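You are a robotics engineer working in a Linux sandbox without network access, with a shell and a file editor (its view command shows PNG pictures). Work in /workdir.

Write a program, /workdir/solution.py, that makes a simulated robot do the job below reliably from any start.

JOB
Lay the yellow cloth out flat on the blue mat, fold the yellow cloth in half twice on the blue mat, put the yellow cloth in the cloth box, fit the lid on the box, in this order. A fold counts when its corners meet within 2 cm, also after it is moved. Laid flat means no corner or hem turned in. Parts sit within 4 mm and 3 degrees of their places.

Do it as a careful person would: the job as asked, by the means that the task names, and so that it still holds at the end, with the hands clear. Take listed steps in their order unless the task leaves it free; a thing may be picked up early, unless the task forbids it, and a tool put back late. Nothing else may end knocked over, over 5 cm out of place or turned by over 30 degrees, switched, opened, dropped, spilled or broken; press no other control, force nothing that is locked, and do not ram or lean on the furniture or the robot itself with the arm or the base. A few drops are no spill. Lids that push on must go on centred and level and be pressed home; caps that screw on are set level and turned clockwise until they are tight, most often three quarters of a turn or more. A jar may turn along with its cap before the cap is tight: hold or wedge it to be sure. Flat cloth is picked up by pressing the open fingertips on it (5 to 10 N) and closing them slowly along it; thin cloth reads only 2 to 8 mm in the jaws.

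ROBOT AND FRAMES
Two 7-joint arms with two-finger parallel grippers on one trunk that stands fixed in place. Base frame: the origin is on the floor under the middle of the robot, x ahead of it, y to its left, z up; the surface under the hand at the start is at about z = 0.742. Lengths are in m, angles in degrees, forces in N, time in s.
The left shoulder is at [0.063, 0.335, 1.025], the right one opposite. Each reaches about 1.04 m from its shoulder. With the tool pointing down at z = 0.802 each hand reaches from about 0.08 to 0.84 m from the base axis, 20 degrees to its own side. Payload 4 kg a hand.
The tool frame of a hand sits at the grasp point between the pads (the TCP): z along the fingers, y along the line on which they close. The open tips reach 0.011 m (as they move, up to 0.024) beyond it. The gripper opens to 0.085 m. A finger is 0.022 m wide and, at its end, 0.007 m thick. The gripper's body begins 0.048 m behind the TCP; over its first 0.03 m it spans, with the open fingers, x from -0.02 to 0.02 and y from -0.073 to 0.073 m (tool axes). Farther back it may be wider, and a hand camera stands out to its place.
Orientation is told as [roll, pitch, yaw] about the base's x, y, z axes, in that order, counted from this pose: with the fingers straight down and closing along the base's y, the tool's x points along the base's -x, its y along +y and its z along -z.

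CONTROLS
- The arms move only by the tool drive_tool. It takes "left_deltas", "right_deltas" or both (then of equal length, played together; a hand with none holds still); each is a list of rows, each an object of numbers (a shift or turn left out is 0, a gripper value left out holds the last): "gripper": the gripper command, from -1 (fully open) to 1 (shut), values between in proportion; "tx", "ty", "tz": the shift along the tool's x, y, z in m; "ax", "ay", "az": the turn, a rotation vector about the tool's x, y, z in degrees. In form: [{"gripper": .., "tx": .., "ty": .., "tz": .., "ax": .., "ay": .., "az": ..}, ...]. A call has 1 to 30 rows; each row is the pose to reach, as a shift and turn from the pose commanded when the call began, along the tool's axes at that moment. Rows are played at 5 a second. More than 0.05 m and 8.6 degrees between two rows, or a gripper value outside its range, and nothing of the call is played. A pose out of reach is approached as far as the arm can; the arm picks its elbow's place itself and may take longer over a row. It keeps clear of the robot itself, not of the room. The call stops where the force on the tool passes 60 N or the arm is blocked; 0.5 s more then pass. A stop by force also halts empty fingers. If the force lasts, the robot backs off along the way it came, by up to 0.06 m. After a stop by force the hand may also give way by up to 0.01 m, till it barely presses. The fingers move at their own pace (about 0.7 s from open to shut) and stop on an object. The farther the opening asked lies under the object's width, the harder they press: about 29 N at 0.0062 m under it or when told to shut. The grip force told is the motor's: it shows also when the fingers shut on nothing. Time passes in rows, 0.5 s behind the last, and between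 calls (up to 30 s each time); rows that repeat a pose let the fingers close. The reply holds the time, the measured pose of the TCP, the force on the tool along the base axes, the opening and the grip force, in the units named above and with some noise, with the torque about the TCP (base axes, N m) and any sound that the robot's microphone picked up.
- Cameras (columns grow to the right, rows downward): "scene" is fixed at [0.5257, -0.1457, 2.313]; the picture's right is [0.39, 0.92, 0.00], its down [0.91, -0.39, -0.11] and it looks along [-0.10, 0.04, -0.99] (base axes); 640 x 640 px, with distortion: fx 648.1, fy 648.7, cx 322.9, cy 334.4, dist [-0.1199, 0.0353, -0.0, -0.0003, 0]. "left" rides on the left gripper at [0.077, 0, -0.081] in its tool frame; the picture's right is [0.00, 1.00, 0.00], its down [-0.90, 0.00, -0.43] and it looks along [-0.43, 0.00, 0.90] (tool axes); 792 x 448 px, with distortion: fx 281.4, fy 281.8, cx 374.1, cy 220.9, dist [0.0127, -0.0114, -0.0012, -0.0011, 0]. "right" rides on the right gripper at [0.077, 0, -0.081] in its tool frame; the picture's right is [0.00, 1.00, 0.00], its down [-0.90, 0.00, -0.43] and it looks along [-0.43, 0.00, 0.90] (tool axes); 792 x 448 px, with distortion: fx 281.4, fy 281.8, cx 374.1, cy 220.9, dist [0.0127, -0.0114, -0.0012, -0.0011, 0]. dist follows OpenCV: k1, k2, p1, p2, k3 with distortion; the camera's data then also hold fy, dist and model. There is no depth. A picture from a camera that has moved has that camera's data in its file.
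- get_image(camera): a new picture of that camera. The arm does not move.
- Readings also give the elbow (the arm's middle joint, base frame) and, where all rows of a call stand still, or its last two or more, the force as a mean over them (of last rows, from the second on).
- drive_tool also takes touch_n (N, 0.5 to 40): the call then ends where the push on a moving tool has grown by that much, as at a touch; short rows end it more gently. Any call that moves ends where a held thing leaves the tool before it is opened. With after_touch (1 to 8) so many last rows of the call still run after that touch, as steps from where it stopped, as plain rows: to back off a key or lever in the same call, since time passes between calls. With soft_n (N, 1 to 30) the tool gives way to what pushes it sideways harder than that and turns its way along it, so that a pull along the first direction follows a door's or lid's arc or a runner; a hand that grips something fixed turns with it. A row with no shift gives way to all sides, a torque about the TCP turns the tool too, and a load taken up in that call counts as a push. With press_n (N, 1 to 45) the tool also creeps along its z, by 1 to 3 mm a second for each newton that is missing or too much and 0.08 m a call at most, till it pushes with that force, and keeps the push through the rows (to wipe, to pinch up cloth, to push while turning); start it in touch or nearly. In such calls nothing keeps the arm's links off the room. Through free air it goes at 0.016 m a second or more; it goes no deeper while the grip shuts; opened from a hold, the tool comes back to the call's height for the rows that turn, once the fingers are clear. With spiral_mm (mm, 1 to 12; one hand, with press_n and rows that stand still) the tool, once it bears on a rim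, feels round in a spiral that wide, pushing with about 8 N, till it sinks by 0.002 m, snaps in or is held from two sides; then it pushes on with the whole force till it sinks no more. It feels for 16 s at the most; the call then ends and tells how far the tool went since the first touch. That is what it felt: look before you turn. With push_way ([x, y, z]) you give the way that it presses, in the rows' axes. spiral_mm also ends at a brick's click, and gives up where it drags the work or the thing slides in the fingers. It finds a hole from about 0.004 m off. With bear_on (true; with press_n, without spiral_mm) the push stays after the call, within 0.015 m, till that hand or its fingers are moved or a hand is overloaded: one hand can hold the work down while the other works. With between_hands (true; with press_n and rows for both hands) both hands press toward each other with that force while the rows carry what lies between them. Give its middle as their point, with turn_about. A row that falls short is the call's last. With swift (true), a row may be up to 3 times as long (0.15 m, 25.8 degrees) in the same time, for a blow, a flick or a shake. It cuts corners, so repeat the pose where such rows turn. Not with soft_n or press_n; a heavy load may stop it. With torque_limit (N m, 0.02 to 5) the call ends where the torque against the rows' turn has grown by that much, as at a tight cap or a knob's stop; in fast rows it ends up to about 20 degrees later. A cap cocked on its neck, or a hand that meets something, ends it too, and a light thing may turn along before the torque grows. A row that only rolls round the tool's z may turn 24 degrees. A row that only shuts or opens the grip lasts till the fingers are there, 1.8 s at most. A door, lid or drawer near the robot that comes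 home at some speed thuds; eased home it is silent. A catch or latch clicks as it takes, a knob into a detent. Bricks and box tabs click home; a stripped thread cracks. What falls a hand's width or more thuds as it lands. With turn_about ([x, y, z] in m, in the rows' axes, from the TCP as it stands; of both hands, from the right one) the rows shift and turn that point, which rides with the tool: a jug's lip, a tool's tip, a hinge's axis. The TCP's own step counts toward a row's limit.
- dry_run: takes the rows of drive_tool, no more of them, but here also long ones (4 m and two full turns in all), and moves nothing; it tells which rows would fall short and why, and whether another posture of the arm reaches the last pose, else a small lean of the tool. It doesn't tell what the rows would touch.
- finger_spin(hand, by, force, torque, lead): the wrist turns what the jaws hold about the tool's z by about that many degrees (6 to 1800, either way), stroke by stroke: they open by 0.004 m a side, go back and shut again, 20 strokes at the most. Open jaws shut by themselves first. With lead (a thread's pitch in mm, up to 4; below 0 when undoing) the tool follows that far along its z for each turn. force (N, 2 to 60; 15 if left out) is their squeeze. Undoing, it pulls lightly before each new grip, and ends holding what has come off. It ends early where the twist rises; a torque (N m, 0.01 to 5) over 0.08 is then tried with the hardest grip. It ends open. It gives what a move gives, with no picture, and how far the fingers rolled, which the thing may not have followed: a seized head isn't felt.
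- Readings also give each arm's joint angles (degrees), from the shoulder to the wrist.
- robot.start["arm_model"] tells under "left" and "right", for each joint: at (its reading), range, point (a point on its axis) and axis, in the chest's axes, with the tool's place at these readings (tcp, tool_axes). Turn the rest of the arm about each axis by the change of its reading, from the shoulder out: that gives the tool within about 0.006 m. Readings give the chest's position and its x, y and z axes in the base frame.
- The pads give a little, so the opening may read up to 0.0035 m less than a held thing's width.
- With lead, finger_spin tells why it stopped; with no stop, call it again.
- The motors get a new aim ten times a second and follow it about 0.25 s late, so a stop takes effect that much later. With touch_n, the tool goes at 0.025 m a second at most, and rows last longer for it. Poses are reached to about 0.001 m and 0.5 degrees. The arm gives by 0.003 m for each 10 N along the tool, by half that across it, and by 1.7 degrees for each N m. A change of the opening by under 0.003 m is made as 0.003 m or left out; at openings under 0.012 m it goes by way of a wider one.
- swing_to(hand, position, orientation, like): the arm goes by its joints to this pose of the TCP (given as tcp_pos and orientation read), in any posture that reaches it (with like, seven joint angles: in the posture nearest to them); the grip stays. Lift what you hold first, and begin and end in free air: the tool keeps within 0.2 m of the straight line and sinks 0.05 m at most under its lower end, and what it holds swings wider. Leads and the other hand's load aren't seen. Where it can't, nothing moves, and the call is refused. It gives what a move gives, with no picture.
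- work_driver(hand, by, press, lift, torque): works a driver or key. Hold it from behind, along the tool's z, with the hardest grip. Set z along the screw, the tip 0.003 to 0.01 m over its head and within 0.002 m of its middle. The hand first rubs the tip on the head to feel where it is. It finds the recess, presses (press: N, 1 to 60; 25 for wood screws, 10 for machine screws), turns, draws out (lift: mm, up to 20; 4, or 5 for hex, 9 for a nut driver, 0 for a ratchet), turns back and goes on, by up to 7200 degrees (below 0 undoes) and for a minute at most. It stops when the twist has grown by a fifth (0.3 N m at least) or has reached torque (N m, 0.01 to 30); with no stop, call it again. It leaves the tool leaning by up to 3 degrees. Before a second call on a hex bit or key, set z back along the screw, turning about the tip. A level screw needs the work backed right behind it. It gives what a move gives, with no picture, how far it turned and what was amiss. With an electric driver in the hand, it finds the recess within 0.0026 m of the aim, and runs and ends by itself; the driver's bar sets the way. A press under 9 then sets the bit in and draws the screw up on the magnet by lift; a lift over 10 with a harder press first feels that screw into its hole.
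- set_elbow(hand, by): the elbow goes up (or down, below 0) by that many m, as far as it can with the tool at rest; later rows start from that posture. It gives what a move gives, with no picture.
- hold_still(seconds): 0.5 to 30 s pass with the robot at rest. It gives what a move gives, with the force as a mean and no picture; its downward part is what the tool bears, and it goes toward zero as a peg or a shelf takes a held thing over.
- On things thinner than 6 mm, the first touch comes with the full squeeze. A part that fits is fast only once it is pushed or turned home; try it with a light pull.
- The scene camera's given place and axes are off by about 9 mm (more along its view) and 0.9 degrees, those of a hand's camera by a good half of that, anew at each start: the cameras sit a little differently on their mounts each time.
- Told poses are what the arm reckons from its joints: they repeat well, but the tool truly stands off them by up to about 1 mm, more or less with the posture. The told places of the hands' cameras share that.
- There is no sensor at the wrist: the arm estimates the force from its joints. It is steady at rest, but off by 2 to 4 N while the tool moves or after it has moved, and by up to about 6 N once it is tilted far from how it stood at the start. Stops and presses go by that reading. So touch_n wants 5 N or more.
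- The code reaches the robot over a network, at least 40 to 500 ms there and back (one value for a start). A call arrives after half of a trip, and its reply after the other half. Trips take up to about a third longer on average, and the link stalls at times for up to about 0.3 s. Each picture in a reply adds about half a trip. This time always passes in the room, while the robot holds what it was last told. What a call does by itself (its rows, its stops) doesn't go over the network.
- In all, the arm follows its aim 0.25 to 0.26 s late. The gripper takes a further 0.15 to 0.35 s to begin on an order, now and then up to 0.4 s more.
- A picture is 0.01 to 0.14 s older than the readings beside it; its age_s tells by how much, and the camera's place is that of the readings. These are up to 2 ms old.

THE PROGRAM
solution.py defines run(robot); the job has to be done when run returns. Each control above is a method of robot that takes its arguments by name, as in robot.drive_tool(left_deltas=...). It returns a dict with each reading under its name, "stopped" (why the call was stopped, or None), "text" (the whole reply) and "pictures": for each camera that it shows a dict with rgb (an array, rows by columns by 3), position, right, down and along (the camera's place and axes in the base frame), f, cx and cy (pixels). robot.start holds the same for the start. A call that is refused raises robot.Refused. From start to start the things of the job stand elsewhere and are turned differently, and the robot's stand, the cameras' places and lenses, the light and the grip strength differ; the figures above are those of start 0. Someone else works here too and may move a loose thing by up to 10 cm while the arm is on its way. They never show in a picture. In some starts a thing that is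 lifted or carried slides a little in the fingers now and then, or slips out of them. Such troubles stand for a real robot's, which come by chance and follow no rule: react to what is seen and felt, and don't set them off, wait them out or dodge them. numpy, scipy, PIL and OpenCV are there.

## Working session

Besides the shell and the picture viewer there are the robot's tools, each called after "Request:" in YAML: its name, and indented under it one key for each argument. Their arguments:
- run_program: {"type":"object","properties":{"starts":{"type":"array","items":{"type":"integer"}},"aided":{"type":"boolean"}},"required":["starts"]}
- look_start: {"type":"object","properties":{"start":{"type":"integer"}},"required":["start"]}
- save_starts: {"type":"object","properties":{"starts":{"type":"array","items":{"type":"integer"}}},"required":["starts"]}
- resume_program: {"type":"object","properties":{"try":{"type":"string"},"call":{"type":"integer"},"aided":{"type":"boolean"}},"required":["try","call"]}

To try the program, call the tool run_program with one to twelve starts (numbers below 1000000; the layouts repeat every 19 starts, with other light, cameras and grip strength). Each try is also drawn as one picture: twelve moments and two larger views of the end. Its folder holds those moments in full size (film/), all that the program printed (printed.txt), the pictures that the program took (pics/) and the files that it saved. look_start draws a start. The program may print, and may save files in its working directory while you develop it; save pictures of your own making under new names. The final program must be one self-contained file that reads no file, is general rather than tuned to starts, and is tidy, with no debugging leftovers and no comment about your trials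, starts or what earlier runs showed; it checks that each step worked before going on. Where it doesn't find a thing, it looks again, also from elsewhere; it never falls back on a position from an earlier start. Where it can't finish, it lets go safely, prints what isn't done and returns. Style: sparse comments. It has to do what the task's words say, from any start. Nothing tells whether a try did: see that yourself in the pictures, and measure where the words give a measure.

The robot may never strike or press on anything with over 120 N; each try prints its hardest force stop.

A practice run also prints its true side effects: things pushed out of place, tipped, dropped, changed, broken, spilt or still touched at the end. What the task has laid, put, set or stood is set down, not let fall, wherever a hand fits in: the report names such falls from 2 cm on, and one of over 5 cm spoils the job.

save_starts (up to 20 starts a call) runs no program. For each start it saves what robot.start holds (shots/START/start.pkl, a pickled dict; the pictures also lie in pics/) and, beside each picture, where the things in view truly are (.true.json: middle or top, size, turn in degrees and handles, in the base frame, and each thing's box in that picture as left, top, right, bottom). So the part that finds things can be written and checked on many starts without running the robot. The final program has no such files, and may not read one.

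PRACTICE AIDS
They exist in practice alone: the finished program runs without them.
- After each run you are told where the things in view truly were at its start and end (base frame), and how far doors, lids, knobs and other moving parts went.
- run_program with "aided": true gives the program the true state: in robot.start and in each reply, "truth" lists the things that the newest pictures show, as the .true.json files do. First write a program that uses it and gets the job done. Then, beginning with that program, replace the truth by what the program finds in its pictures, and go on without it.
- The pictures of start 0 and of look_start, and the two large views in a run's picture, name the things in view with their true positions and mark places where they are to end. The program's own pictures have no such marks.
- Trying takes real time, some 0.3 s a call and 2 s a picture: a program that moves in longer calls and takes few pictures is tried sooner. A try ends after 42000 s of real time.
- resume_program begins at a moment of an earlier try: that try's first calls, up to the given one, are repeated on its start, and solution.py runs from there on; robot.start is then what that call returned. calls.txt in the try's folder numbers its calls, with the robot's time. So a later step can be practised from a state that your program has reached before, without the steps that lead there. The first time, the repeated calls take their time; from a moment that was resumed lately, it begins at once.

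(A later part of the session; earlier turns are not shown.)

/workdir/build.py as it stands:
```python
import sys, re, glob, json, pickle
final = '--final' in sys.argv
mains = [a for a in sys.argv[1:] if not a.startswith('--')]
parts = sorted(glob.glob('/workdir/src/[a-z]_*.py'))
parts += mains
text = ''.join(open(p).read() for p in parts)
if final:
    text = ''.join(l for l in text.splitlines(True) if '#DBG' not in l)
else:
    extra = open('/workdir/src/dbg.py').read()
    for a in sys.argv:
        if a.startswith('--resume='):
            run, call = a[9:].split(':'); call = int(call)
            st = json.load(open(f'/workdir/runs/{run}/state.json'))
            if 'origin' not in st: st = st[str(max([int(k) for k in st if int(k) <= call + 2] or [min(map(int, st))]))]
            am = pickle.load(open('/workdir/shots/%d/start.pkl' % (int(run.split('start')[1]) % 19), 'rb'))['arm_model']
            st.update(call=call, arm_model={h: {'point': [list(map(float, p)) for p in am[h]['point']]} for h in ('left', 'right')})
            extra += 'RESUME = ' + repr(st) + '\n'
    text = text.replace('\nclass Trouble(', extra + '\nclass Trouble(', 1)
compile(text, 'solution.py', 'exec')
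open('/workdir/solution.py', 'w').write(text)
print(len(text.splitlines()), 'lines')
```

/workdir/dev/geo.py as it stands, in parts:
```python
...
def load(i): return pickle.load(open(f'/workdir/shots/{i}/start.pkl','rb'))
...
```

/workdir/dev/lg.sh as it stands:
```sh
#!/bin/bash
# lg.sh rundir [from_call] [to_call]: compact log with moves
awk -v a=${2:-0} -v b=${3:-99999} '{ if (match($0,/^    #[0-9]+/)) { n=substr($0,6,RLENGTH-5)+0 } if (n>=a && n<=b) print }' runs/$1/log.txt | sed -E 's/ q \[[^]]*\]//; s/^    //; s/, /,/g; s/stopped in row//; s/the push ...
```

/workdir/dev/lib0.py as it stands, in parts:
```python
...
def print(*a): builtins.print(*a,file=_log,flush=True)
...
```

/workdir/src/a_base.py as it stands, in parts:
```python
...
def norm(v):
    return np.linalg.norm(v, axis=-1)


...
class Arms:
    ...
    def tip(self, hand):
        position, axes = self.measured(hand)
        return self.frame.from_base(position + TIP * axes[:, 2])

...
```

```bash
cd /workdir && ls; ls dev; ls runs 2>/dev/null | tail -15; python3 dev/seq.py 054; cat dev/seq.py dev/pick.py dev/picks.py; cat dev/k.sh dev/l2.sh; nproc; free -g
```

```text
build.py
dev
loc
log.txt
pics
runs
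shots
solution.py
src
start0
arm.py
c.sh
c_job_old.py
clear.py
corner.py
e1.py
e2.py
e3.py
e4.py
e5.py
e6.py
ed.py
ev.sh
f2.py
folds.py
geo.py
grabs.py
k.sh
kin.py
l2.sh
lg.sh
lib0.py
maps.py
mock.py
mont.py
off.py
pick.py
picks.py
plan.py
posture.py
raw.py
seq.py
sides.py
sm.sh
snaps.py
src_v1
src_v2
src_v3
src_v4
x1.py
x10.py
x11.py
x12.py
x13.py
x14.py
x15.py
x16.py
x17.py
x18.py
x19.py
x2.py
x20.py
x21.py
x3.py
x4.py
x5.py
x6.py
x7.py
x8.py
x9.py
x9_m3.py
zoom.py
051_start12
052_start12
053_start12
054_start0
054_start10
054_start12
054_start14
054_start16
054_start2
054_start3
054_start5
054_start6
054_start7
054_start8
054_start9
054:0 !23:lid_is_no_longer_where_i [45]24/58 open miss g328 [95]25/45 open !111:cloth_is_no_longer_where [118]25/44 open g309 [163]33/83 open g269 [205]23/61 open g339 g269 [263]30/80 open g244 g251 [324]34/101 open miss g319 g274
054:2 !23:lid_is_no_longer_where_i [45]25/44 open miss !54:cloth_is_no_longer_where [63]26/51 open g185 g413 [121]34/101 open g193 g228 [178]50/71 open g185 g254 [239]50/34 open g337 g268 [298]56/31 open g238 g254 [358]49/39 open
054:3 [38]22/75 open g316 [78]28/69 open g351 g260 [135]48/69 open g313 g290 [192]46/69 open g228 g265 [251]48/87 edge14 g309 [273]71/10 draw [282]100/8 F1 ENDS [[0.164, 0.161], [0.16, 0.16]] [301]51/8 F2 ENDS [[0.165, 0.164], [0.16, 0.162]] [335]26/10 STOW [356]26/16 !377:lid_is_no_longer_where_i
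054:5 [38]31/64 open g242 g316 [96]58/41 edge-13 g306 [117]69/19 draw [126]100/8 F1 ENDS [[0.163, 0.161], [0.16, 0.163]] [145]51/6 F2 ENDS [[0.163, 0.176], [0.167, 0.163]] [173]32/51 open g339 [215]34/42 open g344 [258]39/85 open g346 [300]24/31 open g282 g388 [360]26/58 open
054:6 [38]27/45 open g267 g230 [96]54/30 open g353 g360 [154]44/141 open g222 [196]61/58 open !206:stopped_in_row_21_(left_ [214]46/81 open g301 g377 [270]29/46 open g375 g232 [328]57/23 draw [337]98/10 F1 ENDS [[0.162, 0.162], [0.16, 0.164]] [356]51/11 F2 ENDS [[0.173, 0.162], [0.167, 0.164]]
054:7 [38]27/71 open g337 g298 [97]46/68 open g227 g295 [156]54/51 edge21 g313 [177]70/21 draw [186]101/7 F1 ENDS [[0.161, 0.162], [0.163, 0.167]] [205]52/8 F2 ENDS [[0.164, 0.165], [0.162, 0.163]] [246]26/11 STOW [267]25/12 END 5
054:8 [38]25/56 open miss g332 [87]31/44 open g329 [125]38/128 open g299 [167]25/43 open g288 [209]26/52 open g276 [251]23/35 open g233 g300 [309]21/39 open g271 [353]22/46 open g240
054:9 [38]23/89 open g373 g157 [94]27/83 open g261 g300 [151]50/64 open g271 !178:right_hand_has_lost_clot [187]30/58 open g278 [227]35/33 open g250 [267]35/88 edge-20 miss g222 [295]24/45 open miss g368 g334 [359]39/73 open
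054:10 [38]30/57 open g328 g268 [96]58/39 edge6 g305 [117]68/10 draw [126]100/5 F1 ENDS [[0.162, 0.164], [0.162, 0.162]] [145]52/10 F2 ENDS [[0.178, 0.165], [0.172, 0.164]] [179]31/45 open g296 [221]26/53 open g303 [263]22/28 open g172 g395 [323]28/60 open g338 [365]42/122 open
054:12 [38]27/66 open g291 g254 [94]66/36 draw [103]96/58 edge-92 g309 [126]71/13 draw [135]100/10 F1 ENDS [[0.167, 0.164], [0.159, 0.158]] [154]51/8 F2 ENDS [[0.173, 0.162], [0.156, 0.16]] [190]26/11 STOW [211]27/16 !241:stopped_in_row_8_(right_ !257:stopped_in_row_5_(right_ !316:stopped_in_row_16_(right
054:14 [38]21/79 open g228 g352 [94]30/53 open g273 [134]41/69 open g296 g246 [193]38/63 open g276 g301 [252]38/125 open g272 g196 [309]47/46 open g205 [349]31/82 open g296
054:16 [38]30/82 open miss g392 g292 [102]42/93 open g375 g305 [160]71/9 draw [169]100/7 F1 ENDS [[0.163, 0.164], [0.158, 0.162]] [188]52/6 F2 ENDS [[0.169, 0.166], [0.169, 0.166]] [223]32/46 open g256 g414 [279]44/82 open g365 g270 [336]66/7 draw [345]100/11 F1 ENDS [[0.165, 0.168], [0.158, 0.162]] [364]50/12 F2 ENDS [[0.182, 0.166], [0.179, 0.164]] !376:uneven
# seq.py RUNNO: one line per try: steps, cover/misfit after each, troubles
import sys,glob,re
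for r in sys.argv[1:]:
  for f in sorted(glob.glob(f'/workdir/runs/{r}*/log.txt'),key=lambda f:int(re.search(r'start(\d+)',f)[1])):
    if '_' in r and not f.endswith(r+'/log.txt'): continue
    o=[]; n=0
    for l in open(f):
        m=re.match(r'\s+#(\d+)',l)
        if m: n=int(m[1]); continue
        m=re.match(r'\[(\d+)\] (survey1?|boxed) cover (\S+) rect (\S+)x(\S+) yaw (\S+) misfit (\S+)',l)
        if m and m[2]!='survey1': o.append(f"[{m[1]}]{float(m[3])*100:.0f}/{float(m[7])*1000:.0f}")
        elif l.startswith('STEP'): o.append(l[5:].strip().replace(' ','').replace('thefirstfold','F1').replace('thesecondfold','F2').replace('puttingtheclothinthebox','STOW').replace('stretch','str'))
        elif l.startswith('TROUBLE'): o.append(f'!{n}:'+l[8:].strip().replace('the ','')[:24].replace(' ','_'))
        elif l.startswith('MISS'): o.append('miss')
        elif l.startswith('gap'): o.append('g%d'%(1000*float(l.split()[1])))
        elif l.startswith('END'): o.append(l.strip())
    print(f.split('/')[-2].replace('_start',':'),' '.join(o))
# pick.py HEIGHT RUN start:call,call ... : survey maps of chosen calls
import sys,glob,cv2,numpy as np,os
h=int(sys.argv[1]); W=int(os.environ.get('W',1900)); T=[]; run=None
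for a in sys.argv[2:]:
    if ':' not in a: run=a; continue
    s,cs=a.split(':')
    for c in cs.split(','):
        for f in sorted(glob.glob(f'/workdir/runs/{run}_start{s}/[mr]{int(c):03d}_*.jpg')):
            im=cv2.imread(f)
            if os.path.basename(f)[0]=='m': im=im[:,:660][30:500,100:600]
            else: im=im[:,100:650]
            t=cv2.resize(im,(int(h*im.shape[1]/im.shape[0]),h),interpolation=cv2.INTER_AREA)
            lab=f'{s}:'+os.path.basename(f)[1:-4]
            cv2.putText(t,lab,(2,11),0,0.4,(0,0,0),3); cv2.putText(t,lab,(2,11),0,0.4,(255,255,255),1); T.append(t)
rows=[[]]
for t in T:
    if sum(x.shape[1] for x in rows[-1])+t.shape[1]>W: rows.append([])
    rows[-1].append(t)
rows=[np.hstack(r) for r in rows]; W=max(r.shape[1] for r in rows)
cv2.imwrite('/tmp/a.png',np.vstack([np.pad(r,((0,0),(0,W-r.shape[1]),(0,0))) for r in rows]))
# picks.py RUN starts: after each survey1: corners (true index, score, distance from held) and the pick
import sys,re,numpy as np
for s in sys.argv[2:]:
    L=open(f'/workdir/runs/{sys.argv[1]}_start{s}/log.txt').read().split('\n'); left=None
    for i,l in enumerate(L):
        m=re.match(r'\s+#(\d+) t=\S+ l (\[.*?\]) .* yaw (\S+)',l)
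        if m: left=np.array(eval(m[2]))[:2]
        m=re.match(r'\[(\d+)\] survey1 .* corners (.*)',l)
        if not m or left[0]>-0.1: continue
        k=np.array(eval(re.search(r'\[\[.*\]\]',L[i+1])[0]))[:,:2]
        f=lambda p:'%dd%d'%(np.linalg.norm(k-p,axis=1).argmin(),1000*np.linalg.norm(k-p,axis=1).min())
        pick=re.match(r'pick (\[.*?\])',L[i+2])
        print(s,m[1],'L',f(left),'|',' '.join(('*' if pick and np.linalg.norm(np.array(eval(pick[1]))-c[0])<0.003 else '')+'%s(%d,%d,%d)s%d,r%d'%(f(c[0]),c[0][0]*1000,c[0][1]*1000,c[1],c[2]*100,1000*np.linalg.norm(c[0]-left)) for c in eval(m[2]) if c[2]>0.62))
grep -E "^--|STRIP|GRIP|ENDS|TROUBLE|Error|Trouble|^edge|^\[" /workdir/runs/$1/log.txt | sed 's/corners.*//' | cut -c1-${2:-130}
#!/bin/bash
# l2.sh RUN [from] [to]: short log without plain free moves
W=${W:-170} dev/lg.sh $1 $2 $3 | sed -E 's/ err [0-9.]+//; s/ t=[0-9.]+//; s/  [0-9]+ \(.* hand\): the force.*/ TOUCH/; s/ corners .*//' | grep -v "w 0.0853\|^  File\|^ *[~^]\|^self\.\|^job\.\|^raise\|^Traceback" | grep -v ",0.0[1-9][0-9]*\] yaw.*w 0.0 \|,0.0[1-9][0-9]*\] yaw.*w 0.0[3-9]"
2
               total        used        free      shared  buff/cache   available
Mem:               3           0           3           0           0           3
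Swap:              0           0           0
```

```bash
cd /workdir && cat dev/grabs.py; python3 dev/grabs.py 054 0 2 3 5 6 7 8 9 10 12 14 16 | cut -c1-260; ls runs/054_start8 | tr '\n' ' '
```

```text
# grabs.py RUNNO starts...: for each pinch: nearest true corner (index, distance mm, height), width/force
import sys,glob,re,numpy as np
for s in sys.argv[2:]:
    o=[]; last={}; k=None
    for l in open(f'/workdir/runs/{sys.argv[1]}_start{s}/log.txt'):
        if l.startswith('  TRUE cloth ['): k=np.array(eval(re.search(r'\[\[.*\]\]',l)[0]))*1000
        m=re.match(r'\[(\d+)\] survey cover (\S+)',l)
        if m: o.append(f'[{m[1]}]{m[2][2:4]}')
        m=re.match(r'\s+#(\d+) t=\S+ (\w) (\[.*?\]) .* w ([\d.]+) ([\d.]+) q',l)
        if not m: continue
        h,w,F=m[2],float(m[4]),float(m[5]); p=last.get(h,[1,1])
        if p[0]>0.02 and p[1]<0.013 and w<0.013 and k is not None and eval(m[3])[2]<0.03:
            d=np.linalg.norm(k[:,:2]-np.array(eval(m[3]))[:2]*1000,axis=1); o.append(f"{h}{d.argmin()}d{d.min():.0f}:{w*1000:.1f}/{F:.0f}")
        last[h]=[p[1],w]
    print(s,' '.join(o))
0 [45]23 l3d51:0.0/24 l3d45:1.9/29 r0d53:5.1/3 [95]24 l3d9:3.2/28 [118]24 l0d42:9.2/27 r2d75:1.9/29 [163]33 l3d72:2.4/29 r1d65:2.7/29 [205]22 l1d55:2.7/14 r3d76:1.9/29 r0d54:1.9/29 [263]30 l3d56:1.6/29 r2d5:3.2/29 r0d49:9.2/24 [324]33 l1d52:0.0/23 l1d50:1.9/10
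2 [45]25 l3d51:0.0/27 [63]26 l3d53:2.1/33 r2d47:3.7/4 r1d55:2.1/33 [121]33 l1d58:2.8/10 r0d75:2.1/33 r2d53:2.1/33 [178]50 l3d53:2.1/33 r2d32:3.2/15 r0d55:2.1/33 [239]50 l1d53:2.1/33 r0d83:1.6/33 r2d47:2.3/33 [298]55 l3d50:2.1/33 r2d19:2.8/7 r0d48:2.1/33 [358]4
3 [38]21 l3d51:2.3/10 r0d74:2.0/29 [78]28 l1d29:2.3/31 r3d58:2.0/31 r0d48:2.0/31 [135]48 l2d53:2.0/30 r1d30:2.0/31 r1d54:2.0/30 [192]46 l0d57:2.0/29 r3d33:3.6/30 r3d52:2.0/31 [251]48 l1d52:2.0/31 r2d50:2.0/27 [273]71 l0d26:0.0/25 r3d29:0.0/25 [282]99 l0d175:2.
5 [38]30 l3d51:2.1/25 r2d38:1.5/26 r1d50:1.5/26 [96]58 l0d54:2.1/25 r1d53:2.1/26 [117]69 l3d29:0.0/21 r2d27:0.0/21 [126]99 l3d176:2.1/25 r2d176:2.1/26 [145]50 l2d232:2.1/26 r3d177:2.1/26 [173]32 l1d49:2.1/25 r1d103:2.4/26 [215]33 l2d51:1.5/26 r1d92:6.9/20 [258
6 [38]27 l3d34:2.0/30 r0d36:2.4/30 r2d55:1.6/29 [96]53 l1d54:2.0/29 r3d97:1.6/30 r3d6:2.0/29 [154]44 l2d52:1.6/29 r3d29:2.4/30 [196]61 l0d53:1.2/30 [214]46 l2d24:2.4/28 r3d42:2.0/30 r0d49:2.0/30 [270]29 l0d52:2.7/30 r2d11:1.6/30 r3d52:2.0/30 [328]57 l1d30:0.0/
7 [38]27 l3d52:2.0/41 r0d129:1.6/41 r2d47:2.0/41 [97]46 l1d54:1.6/41 r2d53:2.9/41 r2d54:2.0/41 [156]54 l1d49:1.6/41 r3d49:2.0/41 [177]69 l1d30:0.0/33 r2d27:0.0/33 [186]00 l0d177:2.0/41 r2d176:2.0/41 [205]51 l1d243:1.6/41 r1d176:2.3/8 [246]25 r3d165:2.3/41
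8 [38]24 l3d51:0.0/16 l3d44:1.8/21 r0d73:2.1/21 [87]31 l1d44:2.4/21 r2d57:10.5/19 [125]38 l2d55:2.1/21 r0d47:3.8/21 [167]24 l2d57:2.4/8 r1d102:3.2/21 [209]26 l2d55:3.2/8 r0d45:3.8/21 [251]22 l1d21:3.2/21 r2d69:2.4/21 r2d55:2.8/21 [309]20 l1d37:3.5/20 r2d68:2.1
9 [38]23 l3d58:2.0/34 r1d77:2.0/33 r2d54:1.7/34 [94]26 l1d53:1.7/34 r0d89:1.7/34 r2d57:2.0/34 [151]50 l2d55:1.7/34 r0d32:0.7/34 [187]29 l0d33:1.7/33 r2d43:2.0/34 [227]34 l1d53:2.0/34 r3d77:2.0/34 [267]34 l1d49:0.0/27 r2d53:2.0/34 l1d62:3.1/34 [295]23 l0d15:1.4
10 [38]29 l3d52:1.9/37 r0d81:1.9/37 r2d54:1.9/36 [96]57 l0d53:1.9/37 r1d51:1.9/37 [117]68 l3d24:0.0/28 r2d29:0.0/30 [126]00 l0d178:1.9/8 r1d179:1.9/36 [145]51 l2d244:1.6/36 r0d178:1.6/37 [179]31 l1d131:1.9/37 r1d44:1.9/37 [221]26 l2d53:1.9/36 r0d37:2.9/37 [263
12 [38]27 l3d54:1.5/30 r0d50:1.5/31 r2d57:1.9/31 [94]65 l0d32:0.0/23 r1d32:0.0/24 [103]95 l2d53:1.9/31 r1d55:1.9/31 [126]71 l3d28:0.0/22 r0d30:0.0/25 [135]99 l3d167:1.9/31 r1d176:1.9/31 [154]51 l3d229:5.9/4 r3d170:2.5/31 [190]25 r1d166:1.9/29
14 [38]21 l3d51:2.3/17 r0d42:2.1/15 r1d75:2.8/19 [94]30 l1d54:2.1/45 r3d95:1.6/45 [134]41 l1d26:2.1/45 r2d42:1.6/45 r2d52:2.1/45 [193]37 l3d49:2.1/44 r0d31:1.6/45 r0d55:1.6/45 [252]38 l0d50:1.6/45 r3d35:2.1/43 r1d41:2.1/45 [309]46 l0d58:2.3/45 r1d41:2.1/39 [34
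16 [38]30 l3d49:2.0/26 r1d106:0.0/22 r1d97:1.6/27 r0d52:2.0/27 [102]42 l1d54:2.0/26 r3d115:1.6/27 r0d55:2.0/27 [160]71 l2d27:0.0/19 r3d27:0.0/22 [169]00 l2d178:2.0/26 r3d178:2.0/27 [188]51 l3d247:1.6/27 r3d179:1.6/27 [223]32 l0d47:2.0/26 r0d80:1.6/27 r3d52:2.0
calls.txt film film.png log.txt m038_survey.jpg m041_close.jpg m048_close.jpg m060_survey1.jpg m062_close.jpg m081_survey1.jpg m087_survey.jpg m090_close.jpg m102_survey1.jpg m104_close.jpg m125_survey.jpg m128_close.jpg m140_survey1.jpg m142_close.jpg m161_survey1.jpg m167_survey.jpg m170_close.jpg m182_survey1.jpg m184_close.jpg m203_survey1.jpg m209_survey.jpg m212_close.jpg m224_survey1.jpg m226_close.jpg m245_survey1.jpg m251_survey.jpg m254_close.jpg m266_survey1.jpg m268_close.jpg m287_survey1.jpg m289_close.jpg m309_survey.jpg m312_close.jpg m324_survey1.jpg m326_close.jpg m347_survey1.jpg m353_survey.jpg m356_close.jpg m368_survey1.jpg m370_close.jpg pics printed.txt r071_taut_r.jpg r115_taut_r.jpg r151_taut_r.jpg r193_taut_r.jpg r235_taut_r.jpg r277_taut_r.jpg r298_taut_r.jpg r337_taut_r.jpg r379_taut_r.jpg solution.py state.json 
```

```bash
cd /workdir && W=1900 python3 dev/pick.py 300 054 8:38,60,71,81,87,102,115,125,140,151,161,167,182,193,203,209,224,235,245
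```

```text
(no output)
```

View /tmp/a.png

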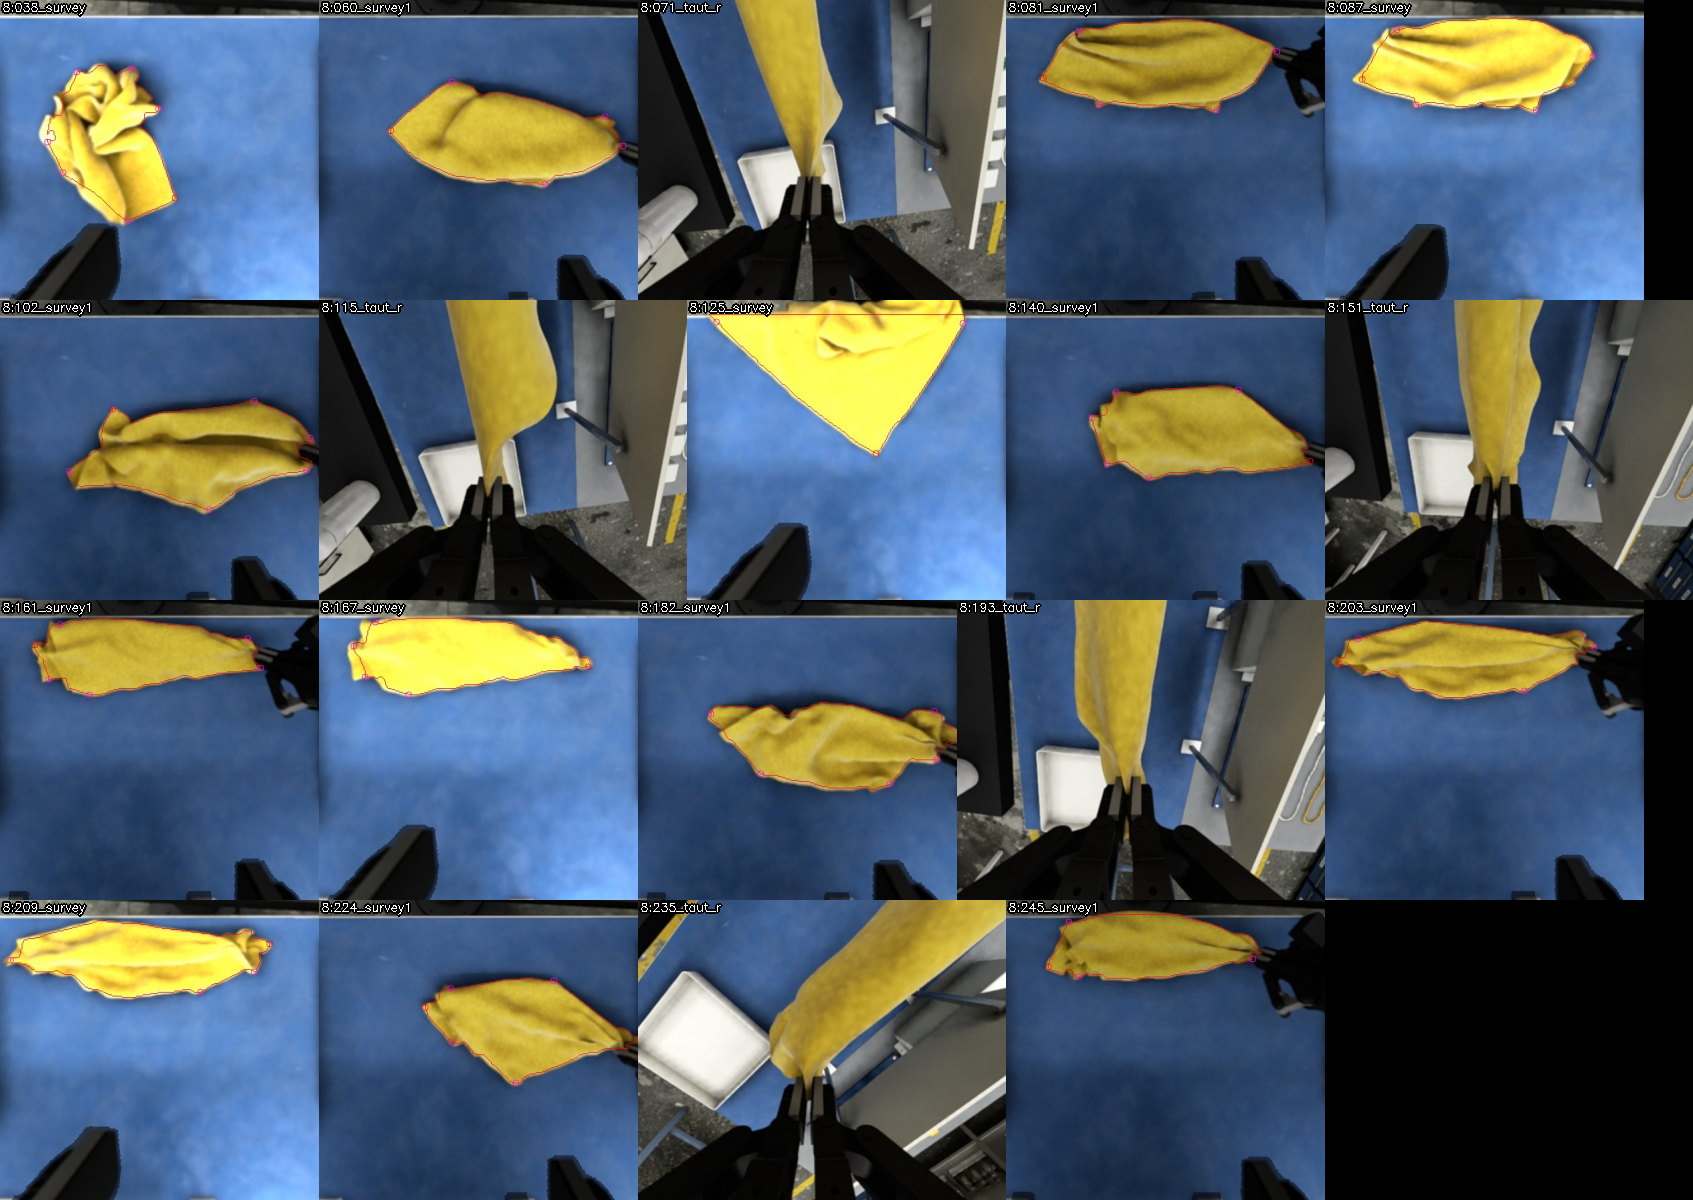

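```bash
cd /workdir && grep -E "^--|TRUE cloth \[|^\[|GRIP|^gap|WHOLE|^pick" runs/054_start8/log.txt | sed 's/corners.*//; s/Hold.*//; s/0\.\([0-9]\)/.\1/g' | cut -c1-170 | head -80; grep -l swift dev/*.py dev/src_v*/*.py runs/*/solution.py | head
```

```text
[38] survey cover .248 rect .239x.171 yaw 23 misfit .056 
  TRUE cloth [[-.095, .001, .0], [-.16, -.08, .003], [-.087, -.108, .001], [.042, .075, .001]] open .26 top .067 gaps [77, 104, 109]
GRIP 0 l:.0/16
GRIP 0 l:1.8/21
[60] survey1 cover .308 rect .142x.326 yaw -13 misfit .061 
  TRUE cloth [[-.049, -.03, .001], [-.065, -.092, .003], [-.06, .148, .013], [-.018, .222, .003]] open .3 top .054 gaps [64, 86]
pick [-.1415, .008] .4061 
GRIP 0 r:2.1/21
gap .3328 {'left': np.float64(45.0), 'right': np.float64(-107.27850285631024)}
-- 71 taut (65 -45 172) (65 -163 285) (69 120 198) (68 239 256) top 385 gaps []
WHOLE False .00 .86
  TRUE cloth [[-.104, -.062, .001], [-.162, -.168, .048], [-.095, .129, .001], [-.167, .237, .016]] open .19 top .147 gaps []
[81] survey1 cover .305 rect .137x.332 yaw -3 misfit .044 
  TRUE cloth [[-.103, -.057, .005], [-.159, -.141, .001], [-.094, .13, .001], [-.139, .191, .001]] open .3 top .051 gaps [76, 100]
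[87] survey cover .311 rect .141x.330 yaw -3 misfit .044 
  TRUE cloth [[-.102, -.057, .002], [-.159, -.141, .001], [-.094, .13, .001], [-.139, .191, .001]] open .31 top .047 gaps [76, 101]
GRIP 0 l:2.4/21
[102] survey1 cover .333 rect .152x.351 yaw 3 misfit .041 
  TRUE cloth [[.011, .147, .005], [-.037, .26, .001], [-.102, -.023, .001], [-.001, -.094, .004]] open .33 top .047 gaps []
pick [-.0995, -.024] .8232 
GRIP 0 r:1.5/19
GRIP 1 r:9.1/20
GRIP 2 r:9.1/18
gap .329 {'left': np.float64(15.0), 'right': np.float64(-102.16899172502868)}
-- 115 taut (108 32 297) (60 243 323) (39 74 91) (65 -194 288) top 403 gaps []
WHOLE True .75 .79
  TRUE cloth [[-.118, .031, .051], [-.174, .244, .086], [.01, .079, .007], [-.175, -.195, .049]] open .34 top .162 gaps []
[125] survey cover .383 rect .201x.361 yaw 0 misfit .128 
  TRUE cloth [[-.202, .044, .001], [-.302, .256, .005], [-.027, .098, .006], [-.251, -.17, -.004]] open .49 top .034 gaps []
GRIP 0 l:2.1/21
[140] survey1 cover .290 rect .138x.320 yaw 4 misfit .070 
  TRUE cloth [[-.091, -.067, .01], [-.015, .04, .0], [-.04, .291, .001], [-.023, .005, .001]] open .3 top .035 gaps [35, 99]
pick [-.0135, -.042] .6671 
GRIP 0 r:3.8/21
gap .2996 {'left': np.float64(45.0), 'right': np.float64(-85.67111201620605)}
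-- 151 taut (41 -150 354) (65 -96 297) (71 230 358) (78 -83 320) top 385 gaps [29, 81, 82]
WHOLE False .00 1.00
  TRUE cloth [[-.189, -.148, .113], [-.164, -.094, .055], [-.159, .23, .116], [-.152, -.082, .078]] open .16 top .144 gaps [29, 82, 83]
[161] survey1 cover .237 rect .116x.328 yaw 6 misfit .058 
  TRUE cloth [[-.203, -.146, .003], [-.158, -.096, .001], [-.187, .225, .012], [-.127, -.081, .0]] open .25 top .040 gaps [35, 66, 100]
[167] survey cover .246 rect .116x.337 yaw 0 misfit .043 
  TRUE cloth [[-.203, -.146, .003], [-.158, -.096, .001], [-.168, .227, .004], [-.127, -.081, .0]] open .26 top .038 gaps [35, 66, 100]
GRIP 0 l:2.4/8
[182] survey1 cover .290 rect .131x.353 yaw -4 misfit .057 
  TRUE cloth [[-.085, -.09, .007], [-.105, .064, .024], [-.063, .306, .001], [-.063, .127, .001]] open .3 top .042 gaps [79]
pick [.0025, -.008] .3516 
GRIP 0 r:3.2/21
gap .2889 {'left': np.float64(45.0), 'right': np.float64(-83.2572833141976)}
-- 193 taut (59 -179 255) (18 -46 288) (48 224 331) (54 -16 247) top 391 gaps [62]
WHOLE False .00 1.00
  TRUE cloth [[-.175, -.187, .024], [-.209, -.048, .042], [-.183, .226, .096], [-.171, -.016, .008]] open .18 top .152 gaps [60]
[203] survey1 cover .256 rect .114x.368 yaw -4 misfit .058 
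  TRUE cloth [[-.174, -.184, .011], [-.201, -.049, .0], [-.197, .225, .001], [-.173, -.011, .009]] open .27 top .048 gaps [47]
[209] survey cover .260 rect .115x.374 yaw -4 misfit .052 
  TRUE cloth [[-.174, -.184, .011], [-.201, -.05, .0], [-.198, .225, .001], [-.173, -.011, .009]] open .28 top .044 gaps [48]
GRIP 0 l:3.2/8
[224] survey1 cover .255 rect .164x.294 yaw -33 misfit .095 
  TRUE cloth [[-.104, -.038, .007], [-.047, .064, .001], [-.056, .3, .015], [-.026, .108, .009]] open .27 top .041 gaps [49, 116]
pick [-.1015, -.034] .8192 
GRIP 0 r:3.8/21
gap .2768 {'left': np.float64(45.0), 'right': np.float64(-43.232035121188154)}
-- 235 taut (46 -124 236) (50 -80 294) (69 217 328) (43 -13 292) top 393 gaps [66, 72]
WHOLE False .00 1.00
  TRUE cloth [[-.17, -.13, .001], [-.176, -.08, .052], [-.162, .22, .091], [-.185, -.014, .051]] open .14 top .151 gaps [67, 71]
[245] survey1 cover .205 rect .102x.306 yaw 0 misfit .034 
  TRUE cloth [[-.162, -.135, .005], [-.182, -.065, .001], [-.172, .218, .001], [-.188, -.011, .004]] open .21 top .054 gaps [53, 73]
[251] survey cover .228 rect .104x.318 yaw 0 misfit .035 
  TRUE cloth [[-.162, -.135, .004], [-.182, -.065, .001], [-.173, .22, .008], [-.188, -.011, .004]] open .24 top .044 gaps [53, 73]
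GRIP 0 l:3.2/21
[266] survey1 cover .196 rect .110x.279 yaw -10 misfit .038 
  TRUE cloth [[-.034, .286, .012], [-.034, .24, .004], [-.07, -.014, .002], [-.049, .247, .0]] open .2 top .051 gaps [16, 43, 46]
pick [-.1175, .038] .5132 
GRIP 0 r:2.4/21
gap .2338 {'left': np.float64(135.0), 'right': np.float64(-9.50006059210294)}
-- 277 taut (49 201 327) (70 143 328) (117 -121 318) (75 136 288) top 403 gaps [40, 61, 79]
WHOLE False .00 1.00
  TRUE cloth [[-.183, .203, .09], [-.16, .143, .086], [-.114, -.123, .086], [-.152, .135, .046]] open .13 top .160 gaps [41, 63, 86]
[287] survey1 cover .164 rect .089x.288 yaw 3 misfit .032 
  TRUE cloth [[-.192, .199, .006], [-.186, .15, .003], [-.118, -.112, .005], [-.177, .138, .002]] open .19 top .056 gaps [14, 49, 62]
pick [-.1215, -.114] .6708 
dev/x16.py
runs/039_start2/solution.py
```

```bash
cd /workdir && ls runs/054_start8/film runs/054_start8/pics | head -40; python3 - <<'E'
import json,glob
f=sorted(glob.glob('shots/*/pics/*scene*.true.json'))[0]
d=json.load(open(f))
for t in (d if isinstance(d,list) else d.get('things',d)):
    if 'cloth' in t['name']: print(t)
E
```

```text
runs/054_start8/film:
00_0s.png
01_29s.png
02_66s.png
03_91s.png
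04_143s.png
05_185s.png
06_258s.png
07_328s.png
08_451s.png
09_563s.png
10_747s.png
11_826s.png

runs/054_start8/pics:
000_left.json
000_left.png
000_right.json
000_right.png
000_scene.json
000_scene.png
005_left.json
005_left.png
006_right.json
006_right.png
008_left.json
008_left.png
009_right.json
009_right.png
012_left.json
012_left.png
013_right.json
013_right.png
015_left.json
015_left.png
016_right.json
016_right.png
019_left.json
019_left.png
020_right.json
{'name': 'yellow cloth', 'centre': [0.453, -0.203, 0.761], 'corners': [[0.363, -0.248, 0.751], [0.542, -0.259, 0.743], [0.575, -0.105, 0.743], [0.36, -0.165, 0.743]], 'top_z': 0.811, 'own_corners': [[0.423, -0.176, 0.743], [0.344, -0.227, 0.75], [0.434, -0.273, 0.743], [0.575, -0.105, 0.743]], 'lies_open': 0.25, 'box': [268, 345, 360, 436]}
{'name': 'cloth box', 'top': [0.396, -0.464, 0.746], 'size': [0.244, 0.244], 'yaw': -92.0}
{'name': 'cloth box', 'centre': [0.396, -0.464, 0.764], 'size': [0.25, 0.25, 0.045], 'yaw': -92.0, 'tilt': 0, 'foot_top_z': [0.742, 0.787], 'box': [156, 340, 260, 473]}
```

```bash
cd /workdir && cat dev/x16.py; grep -E "^--|TRUE cloth \[|^\[|GRIP|^gap|WHOLE|^pick" runs/039_start2/log.txt | sed 's/corners.*//; s/Hold.*//; s/0\.\([0-9]\)/.\1/g' | cut -c1-170 | head -30
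cat > dev/trails.py <<'E'
# trails.py RUN starts: after each trail: distances of the 4 true corners from the left hand; at each taut: corner heights below the hands
import sys,re,numpy as np
for s in sys.argv[2:]:
    L=open(f'/workdir/runs/{sys.argv[1]}_start{s}/log.txt').read().split('\n'); tip={}; o=[]; w={}
    for i,l in enumerate(L):
        m=re.match(r'\s+#(\d+) t=\S+ (\w) (\[.*?\]) .* w ([\d.]+) ',l)
        if m: tip[m[2]]=np.array(eval(m[3])); w[m[2]]=float(m[4])*1000
        m=re.match(r'\[(\d+)\] survey1 ',l)
        if m and tip['l'][0]>-0.1:
            k=np.array(eval(re.search(r'\[\[.*\]\]',L[i+1])[0])); d=np.linalg.norm(k-tip['l'],axis=1)*100; j=d.argmin()
            o.append(f"\n  {m[1]} T{j} w{w['l']:.1f} "+'/'.join('%d'%x for x in np.roll(d,-j)))
        m=re.match(r'-- (\d+) taut (.*) top',l)
        if m:
            k=np.array([[int(x) for x in p.split()] for p in re.findall(r'\((.*?)\)',m[2])])/1000
            dl,dr=[np.linalg.norm(k-tip[h],axis=1)*100 for h in 'lr']
            o.append(f"| L{dl.argmin()}d{dl.min():.0f} R{dr.argmin()}d{dr.min():.0f} w{w['r']:.1f} g{np.linalg.norm(tip['l']-tip['r'])*100:.0f} "+'/'.join('%d'%(37-100*z) for z in k[:,2]))
    print(s,' '.join(o))
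E
python3 dev/trails.py 054 0 2 3 5 6 7 9 10 14 16
```

```text
def run(robot):
    job = dbg_resume(robot); arms = job.arms; _LIMIT[0] = _N[0] + 150; _A[0] = 0
    try:
        job.draw_in(job.far_corners(job.survey()))
        job.pinch(*job.edge_to_lift(job.survey()))
        self = job
        self.move_pair([{h: self.rise(h, 0.1) for h in HANDS}, self.pair(-0.05, 0.37, 0.25)])
        self.move_pair([self.pair(-0.05, 0.37, 0.42)], 0.004, touch_n=5)
        gap = self.gap() - 0.005
        arms.wait(1); snap(job, "h0", HANDS)
        arms.wait(6); snap(job, "h1")
        def shake(rows):
            d = {}
            for h in HANDS:
                ax = arms.aim[h][1]
                d[h + "_deltas"] = [dict(zip(("tx", "ty", "tz"), map(float, ax.T @ job.frame.axes @ [x, 0, z]))) for x, z in rows]
            arms.reply = job.robot.drive_tool(**d, swift=True); dbg("shake", arms.reply["stopped"], arms.reply["clock"], arms.width("left"), arms.width("right"))
        shake([(0.04, 0), (-0.04, 0)] * 3 + [(0, 0)] * 8); snap(job, "h2")
        shake([(0.07, 0), (-0.07, 0)] * 3 + [(0, 0)] * 8); snap(job, "h3")
        shake([(0.07, 0), (0.07, 0), (-0.07, 0), (-0.07, 0)] * 2 + [(0, 0)] * 8); snap(job, "h4")
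        path = ((0.14, 0.36), (0.14, 0.35), (-0.15, 0.08), (-0.19, 0.025))
        self.move_pair([self.pair(x, z, gap) for x, z in path], 0.025)
        snap(job, "l", HANDS)
        job.unhand(HANDS); job.survey()
    except Exception:
        dbg(_tb.format_exc()); print(_tb.format_exc()[-60:])
[95] survey cover .605 rect .236x.351 yaw 3 misfit .029 
  TRUE cloth [[-.045, .237, .001], [-.022, -.101, .001], [-.294, -.112, -.097], [-.29, .161, -.132]] open .64 top .015 gaps []
[104] survey cover .990 rect .357x.355 yaw 1 misfit .013 
  TRUE cloth [[.138, .217, .001], [.13, -.125, .001], [-.21, -.139, .001], [-.216, .207, .008]] open .98 top .012 gaps []
GRIP 0 l:2.1/33 r:2.1/33
-- 118 h0 (-38 211 72) (-70 -118 88) (-55 -136 340) (-69 213 345) top 385 gaps []
-- 120 h1 (-38 211 72) (-70 -118 88) (-55 -136 340) (-69 213 345) top 385 gaps []
-- 122 h2 (-33 211 72) (-68 -115 88) (-55 -136 340) (-67 214 344) top 385 gaps []
-- 124 h3 (5 210 77) (-27 -118 88) (-54 -136 340) (-67 214 343) top 385 gaps []
-- 126 h4 (-23 213 73) (-56 -110 87) (-54 -136 339) (-66 214 344) top 385 gaps []
-- 129 l (70 218 1) (51 -122 1) (-201 -136 1) (-207 218 2) top 41 gaps []
[133] survey cover .753 rect .269x.356 yaw -0 misfit .011 
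  TRUE cloth [[.07, .218, .001], [.051, -.122, .001], [-.199, -.133, .002], [-.201, .216, .008]] open .76 top .013 gaps []
0 
  67 T3 w1.9 1/24/36/11 | L3d11 R0d5 w3.5 g33 5/12/13/11 
  110 T3 w3.2 4/25/35/6 
  136 T1 w2.4 4/17/36/16 | L1d4 R3d10 w1.9 g31 20/2/12/10 
  178 T3 w2.4 4/21/28/19 | L3d6 R1d5 w2.7 g27 9/3/12/4 
  220 T1 w2.7 3/6/29/17 | L1d5 R3d11 w1.9 g34 16/1/13/10 | L1d5 R3d13 w1.9 g27 19/2/13/12 
  278 T3 w1.6 3/13/39/23 | L3d5 R2d1 w2.7 g25 23/15/0/4 | L3d5 R0d4 w1.9 g26 2/27/19/4 
  346 T1 w1.9 3/17/37/18 | L1d4 R0d12 w1.9 g32 10/2/24/18
2 
  78 T3 w2.1 3/23/42/16 | L3d4 R2d3 w2.8 g19 29/27/1/3 | L3d4 R1d4 w2.1 g42 22/2/14/2 
  136 T1 w2.8 2/12/32/24 | L1d5 R0d9 w2.1 g20 4/4/23/31 | L1d5 R2d4 w2.1 g23 28/4/2/27 
  193 T3 w2.1 1/14/35/19 | L3d4 R2d2 w2.8 g19 27/28/0/3 | L3d3 R0d4 w2.1 g26 3/27/25/1 
  254 T1 w2.1 2/19/34/22 | L1d3 R0d8 w1.6 g34 6/2/24/15 | L1d3 R2d3 w2.3 g27 25/1/-1/27 
  313 T3 w2.1 3/15/34/20 | L3d4 R2d2 w2.8 g24 27/26/0/0 | L3d4 R0d4 w2.1 g26 3/27/25/-1 
  374 T1 w2.1 2/20/33/21
3 
  53 T3 w2.3 2/24/37/11 | L3d3 R0d11 w2.0 g32 10/12/13/1 
  93 T1 w2.3 3/18/33/15 | L1d4 R3d5 w2.0 g36 21/0/7/4 | L1d4 R0d4 w2.0 g27 2/1/22/28 
  150 T2 w2.0 2/20/31/26 | L2d4 R3d10 w2.0 g32 15/27/2/8 | L2d4 R1d4 w2.0 g30 29/3/2/18 
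  207 T0 w2.0 2/14/28/19 | L0d4 R1d13 w3.6 g23 2/10/17/22 | L0d3 R3d3 w2.0 g27 1/23/29/2 | L1d3 R2d3 w2.0 g31 28/0/2/29
5 
  53 T3 w2.1 2/23/42/18 | L3d4 R2d18 w1.5 g25 22/20/16/3 | L3d3 R2d7 w1.5 g32 28/24/5/2 | L0d4 R1d4 w2.1 g31 2/2/28/29 
  188 T0 w2.1 2/19/42/22 | L0d4 R1d13 w2.4 g34 2/10/12/13 
  230 T2 w1.5 6/20/39/26 | L2d6 R1d13 w2.1 g35 14/12/1/20 
  273 T0 w2.1 3/9/33/15 | L0d5 R2d10 w2.1 g35 4/2/9/13 
  315 T2 w2.1 1/20/35/19 | L2d5 R1d8 w10.8 g29 20/8/4/21 | L2d5 R0d3 w2.1 g39 2/9/4/17 
  376 T0 w2.1 4/11/32/21
6 
  53 T3 w2.0 1/19/38/13 | L3d5 R0d3 w2.4 g27 0/24/26/4 | L3d5 R2d4 w2.0 g24 28/28/3/5 
  113 T1 w2.0 1/18/40/19 | L1d3 R3d13 w1.6 g36 13/3/22/12 | L1d3 R3d10 w2.0 g37 16/2/22/10 
  169 T2 w2.0 3/20/37/25 | L2d3 R3d5 w2.4 g23 25/27/2/4 
  229 T2 w2.4 4/25/34/11 | L2d4 R3d4 w2.0 g31 24/18/0/0 | L2d4 R0d3 w2.0 g38 1/13/-1/18 
  286 T0 w2.7 3/25/34/14 | L0d4 R2d7 w1.6 g38 2/15/6/18 | L0d4 R3d5 w2.0 g24 2/26/26/2
7 
  53 T3 w2.0 2/21/43/16 | L3d3 R1d13 w1.6 g34 25/11/15/2 | L3d3 R0d4 w2.0 g30 2/28/18/2 
  112 T1 w1.6 3/22/27/10 | L1d4 R0d10 w2.9 g23 7/3/25/12 | L1d4 R2d4 w2.0 g30 19/3/2/28 | L0d3 R3d3 w2.0 g32 0/30/29/2
9 
  53 T3 w2.0 2/17/36/11 | L3d5 R1d6 w2.0 g38 19/4/16/4 | L3d9 R2d17 w1.7 g16 26/25/15/8 
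  109 T1 w1.7 3/21/42/16 | L1d4 R0d14 w1.7 g27 13/3/27/19 | L1d4 R2d4 w2.0 g31 20/2/2/28 
  166 T2 w1.7 4/13/21/26 | L2d7 R0d14 w0.7 g28 13/24/4/14 
  202 T0 w1.7 2/11/23/22 | L0d8 R3d13 w2.0 g28 7/19/16/12 
  242 T0 w2.0 6/20/33/14 | L0d7 R3d11 w2.0 g26 5/23/17/10 | L1d3 R2d4 w2.0 g23 10/1/3/5 
  310 T0 w1.4 8/24/34/15 | L0d9 R2d11 w1.7 g37 8/27/10/9 | L0d10 R1d3 w2.4 g34 8/0/25/11 
  374 T2 w2.0 3/21/37/21
10 
  53 T3 w1.9 2/21/41/15 | L3d4 R0d9 w1.9 g33 7/19/27/2 | L3d4 R2d3 w1.9 g27 29/29/0/2 | L0d4 R1d4 w1.9 g31 2/2/29/29 
  194 T0 w1.9 8/16/27/27 | L0d9 R3d9 w1.9 g30 6/10/12/8 
  236 T2 w1.9 3/5/29/16 | L2d4 R0d3 w2.9 g31 0/13/2/2 
  278 T0 w1.9 2/16/33/25 | L0d2 R3d11 w2.4 g18 0/23/26/9 | L0d2 R2d4 w1.9 g40 1/16/1/19 
  338 T2 w1.9 3/16/40/18 | L2d4 R0d10 w1.9 g34 7/23/2/14 
  380 T0 w1.9 6/27/32/23
14 
  53 T3 w2.3 1/19/37/11 | L3d3 R0d6 w2.1 g23 5/18/14/3 | L3d3 R1d6 w2.3 g36 18/4/15/3 
  109 T1 w2.1 2/26/41/15 | L1d4 R3d9 w1.6 g28 24/3/22/7 
  149 T1 w2.1 4/23/29/10 | L1d5 R3d13 w1.6 g30 12/2/26/12 | L1d4 R2d4 w2.1 g25 16/2/2/27 
  208 T3 w2.1 3/23/39/13 | L3d4 R2d12 w1.6 g28 28/14/10/0 | L3d3 R0d3 w2.1 g31 2/27/13/1 
  267 T0 w1.6 5/10/25/27 | L0d6 R3d3 w2.1 g28 3/19/4/0 | L0d5 R1d4 w2.1 g20 3/2/25/28 
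  324 T0 w2.3 3/14/33/25 | L0d4 R1d9 w2.1 g21 2/8/20/24 
  364 T1 w1.6 1/4/15/20 | L1d1 R3d8 w2.3 g30 15/0/0/5
16 
  53 T3 w2.0 2/23/43/17 | L3d3 R1d10 w1.6 g40 24/8/13/2 | L3d3 R0d4 w2.0 g30 2/29/16/2 
  117 T1 w2.0 2/18/41/24 | L1d4 R3d10 w1.6 g38 24/2/15/10 | L1d4 R0d4 w2.0 g31 2/2/28/29 
  238 T1 w2.0 3/18/42/17 | L1d4 R0d15 w1.6 g26 14/2/23/21 | L1d4 R3d4 w2.0 g42 20/2/19/2 
  295 T3 w2.0 2/16/43/17 | L3d3 R1d10 w2.4 g37 22/8/15/2 | L3d3 R0d3 w2.0 g28 2/27/29/2
```

```bash
cd /workdir && ls runs/054_start2 | tr '\n' ' '; W=1900 python3 dev/pick.py 300 054 2:78,90,100,136,147,157,168,178,193,208,218,229,239,254,265,275,288,298
```

```text
calls.txt film film.png log.txt m045_survey.jpg m048_close.jpg m055_close.jpg m063_survey.jpg m066_close.jpg m078_survey1.jpg m080_close.jpg m100_survey1.jpg m102_close.jpg m121_survey.jpg m124_close.jpg m136_survey1.jpg m138_close.jpg m157_survey1.jpg m159_close.jpg m178_survey.jpg m181_close.jpg m193_survey1.jpg m195_close.jpg m214_survey1.jpg m216_close.jpg m239_survey.jpg m242_close.jpg m254_survey1.jpg m256_close.jpg m275_survey1.jpg m277_close.jpg m298_survey.jpg m301_close.jpg m313_survey1.jpg m315_close.jpg m335_survey1.jpg m337_close.jpg m358_survey.jpg m361_close.jpg m374_survey1.jpg m376_close.jpg pics printed.txt r090_taut_r.jpg r112_taut_r.jpg r147_taut_r.jpg r169_taut_r.jpg r204_taut_r.jpg r226_taut_r.jpg r265_taut_r.jpg r287_taut_r.jpg r325_taut_r.jpg r347_taut_r.jpg solution.py state.json 
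```

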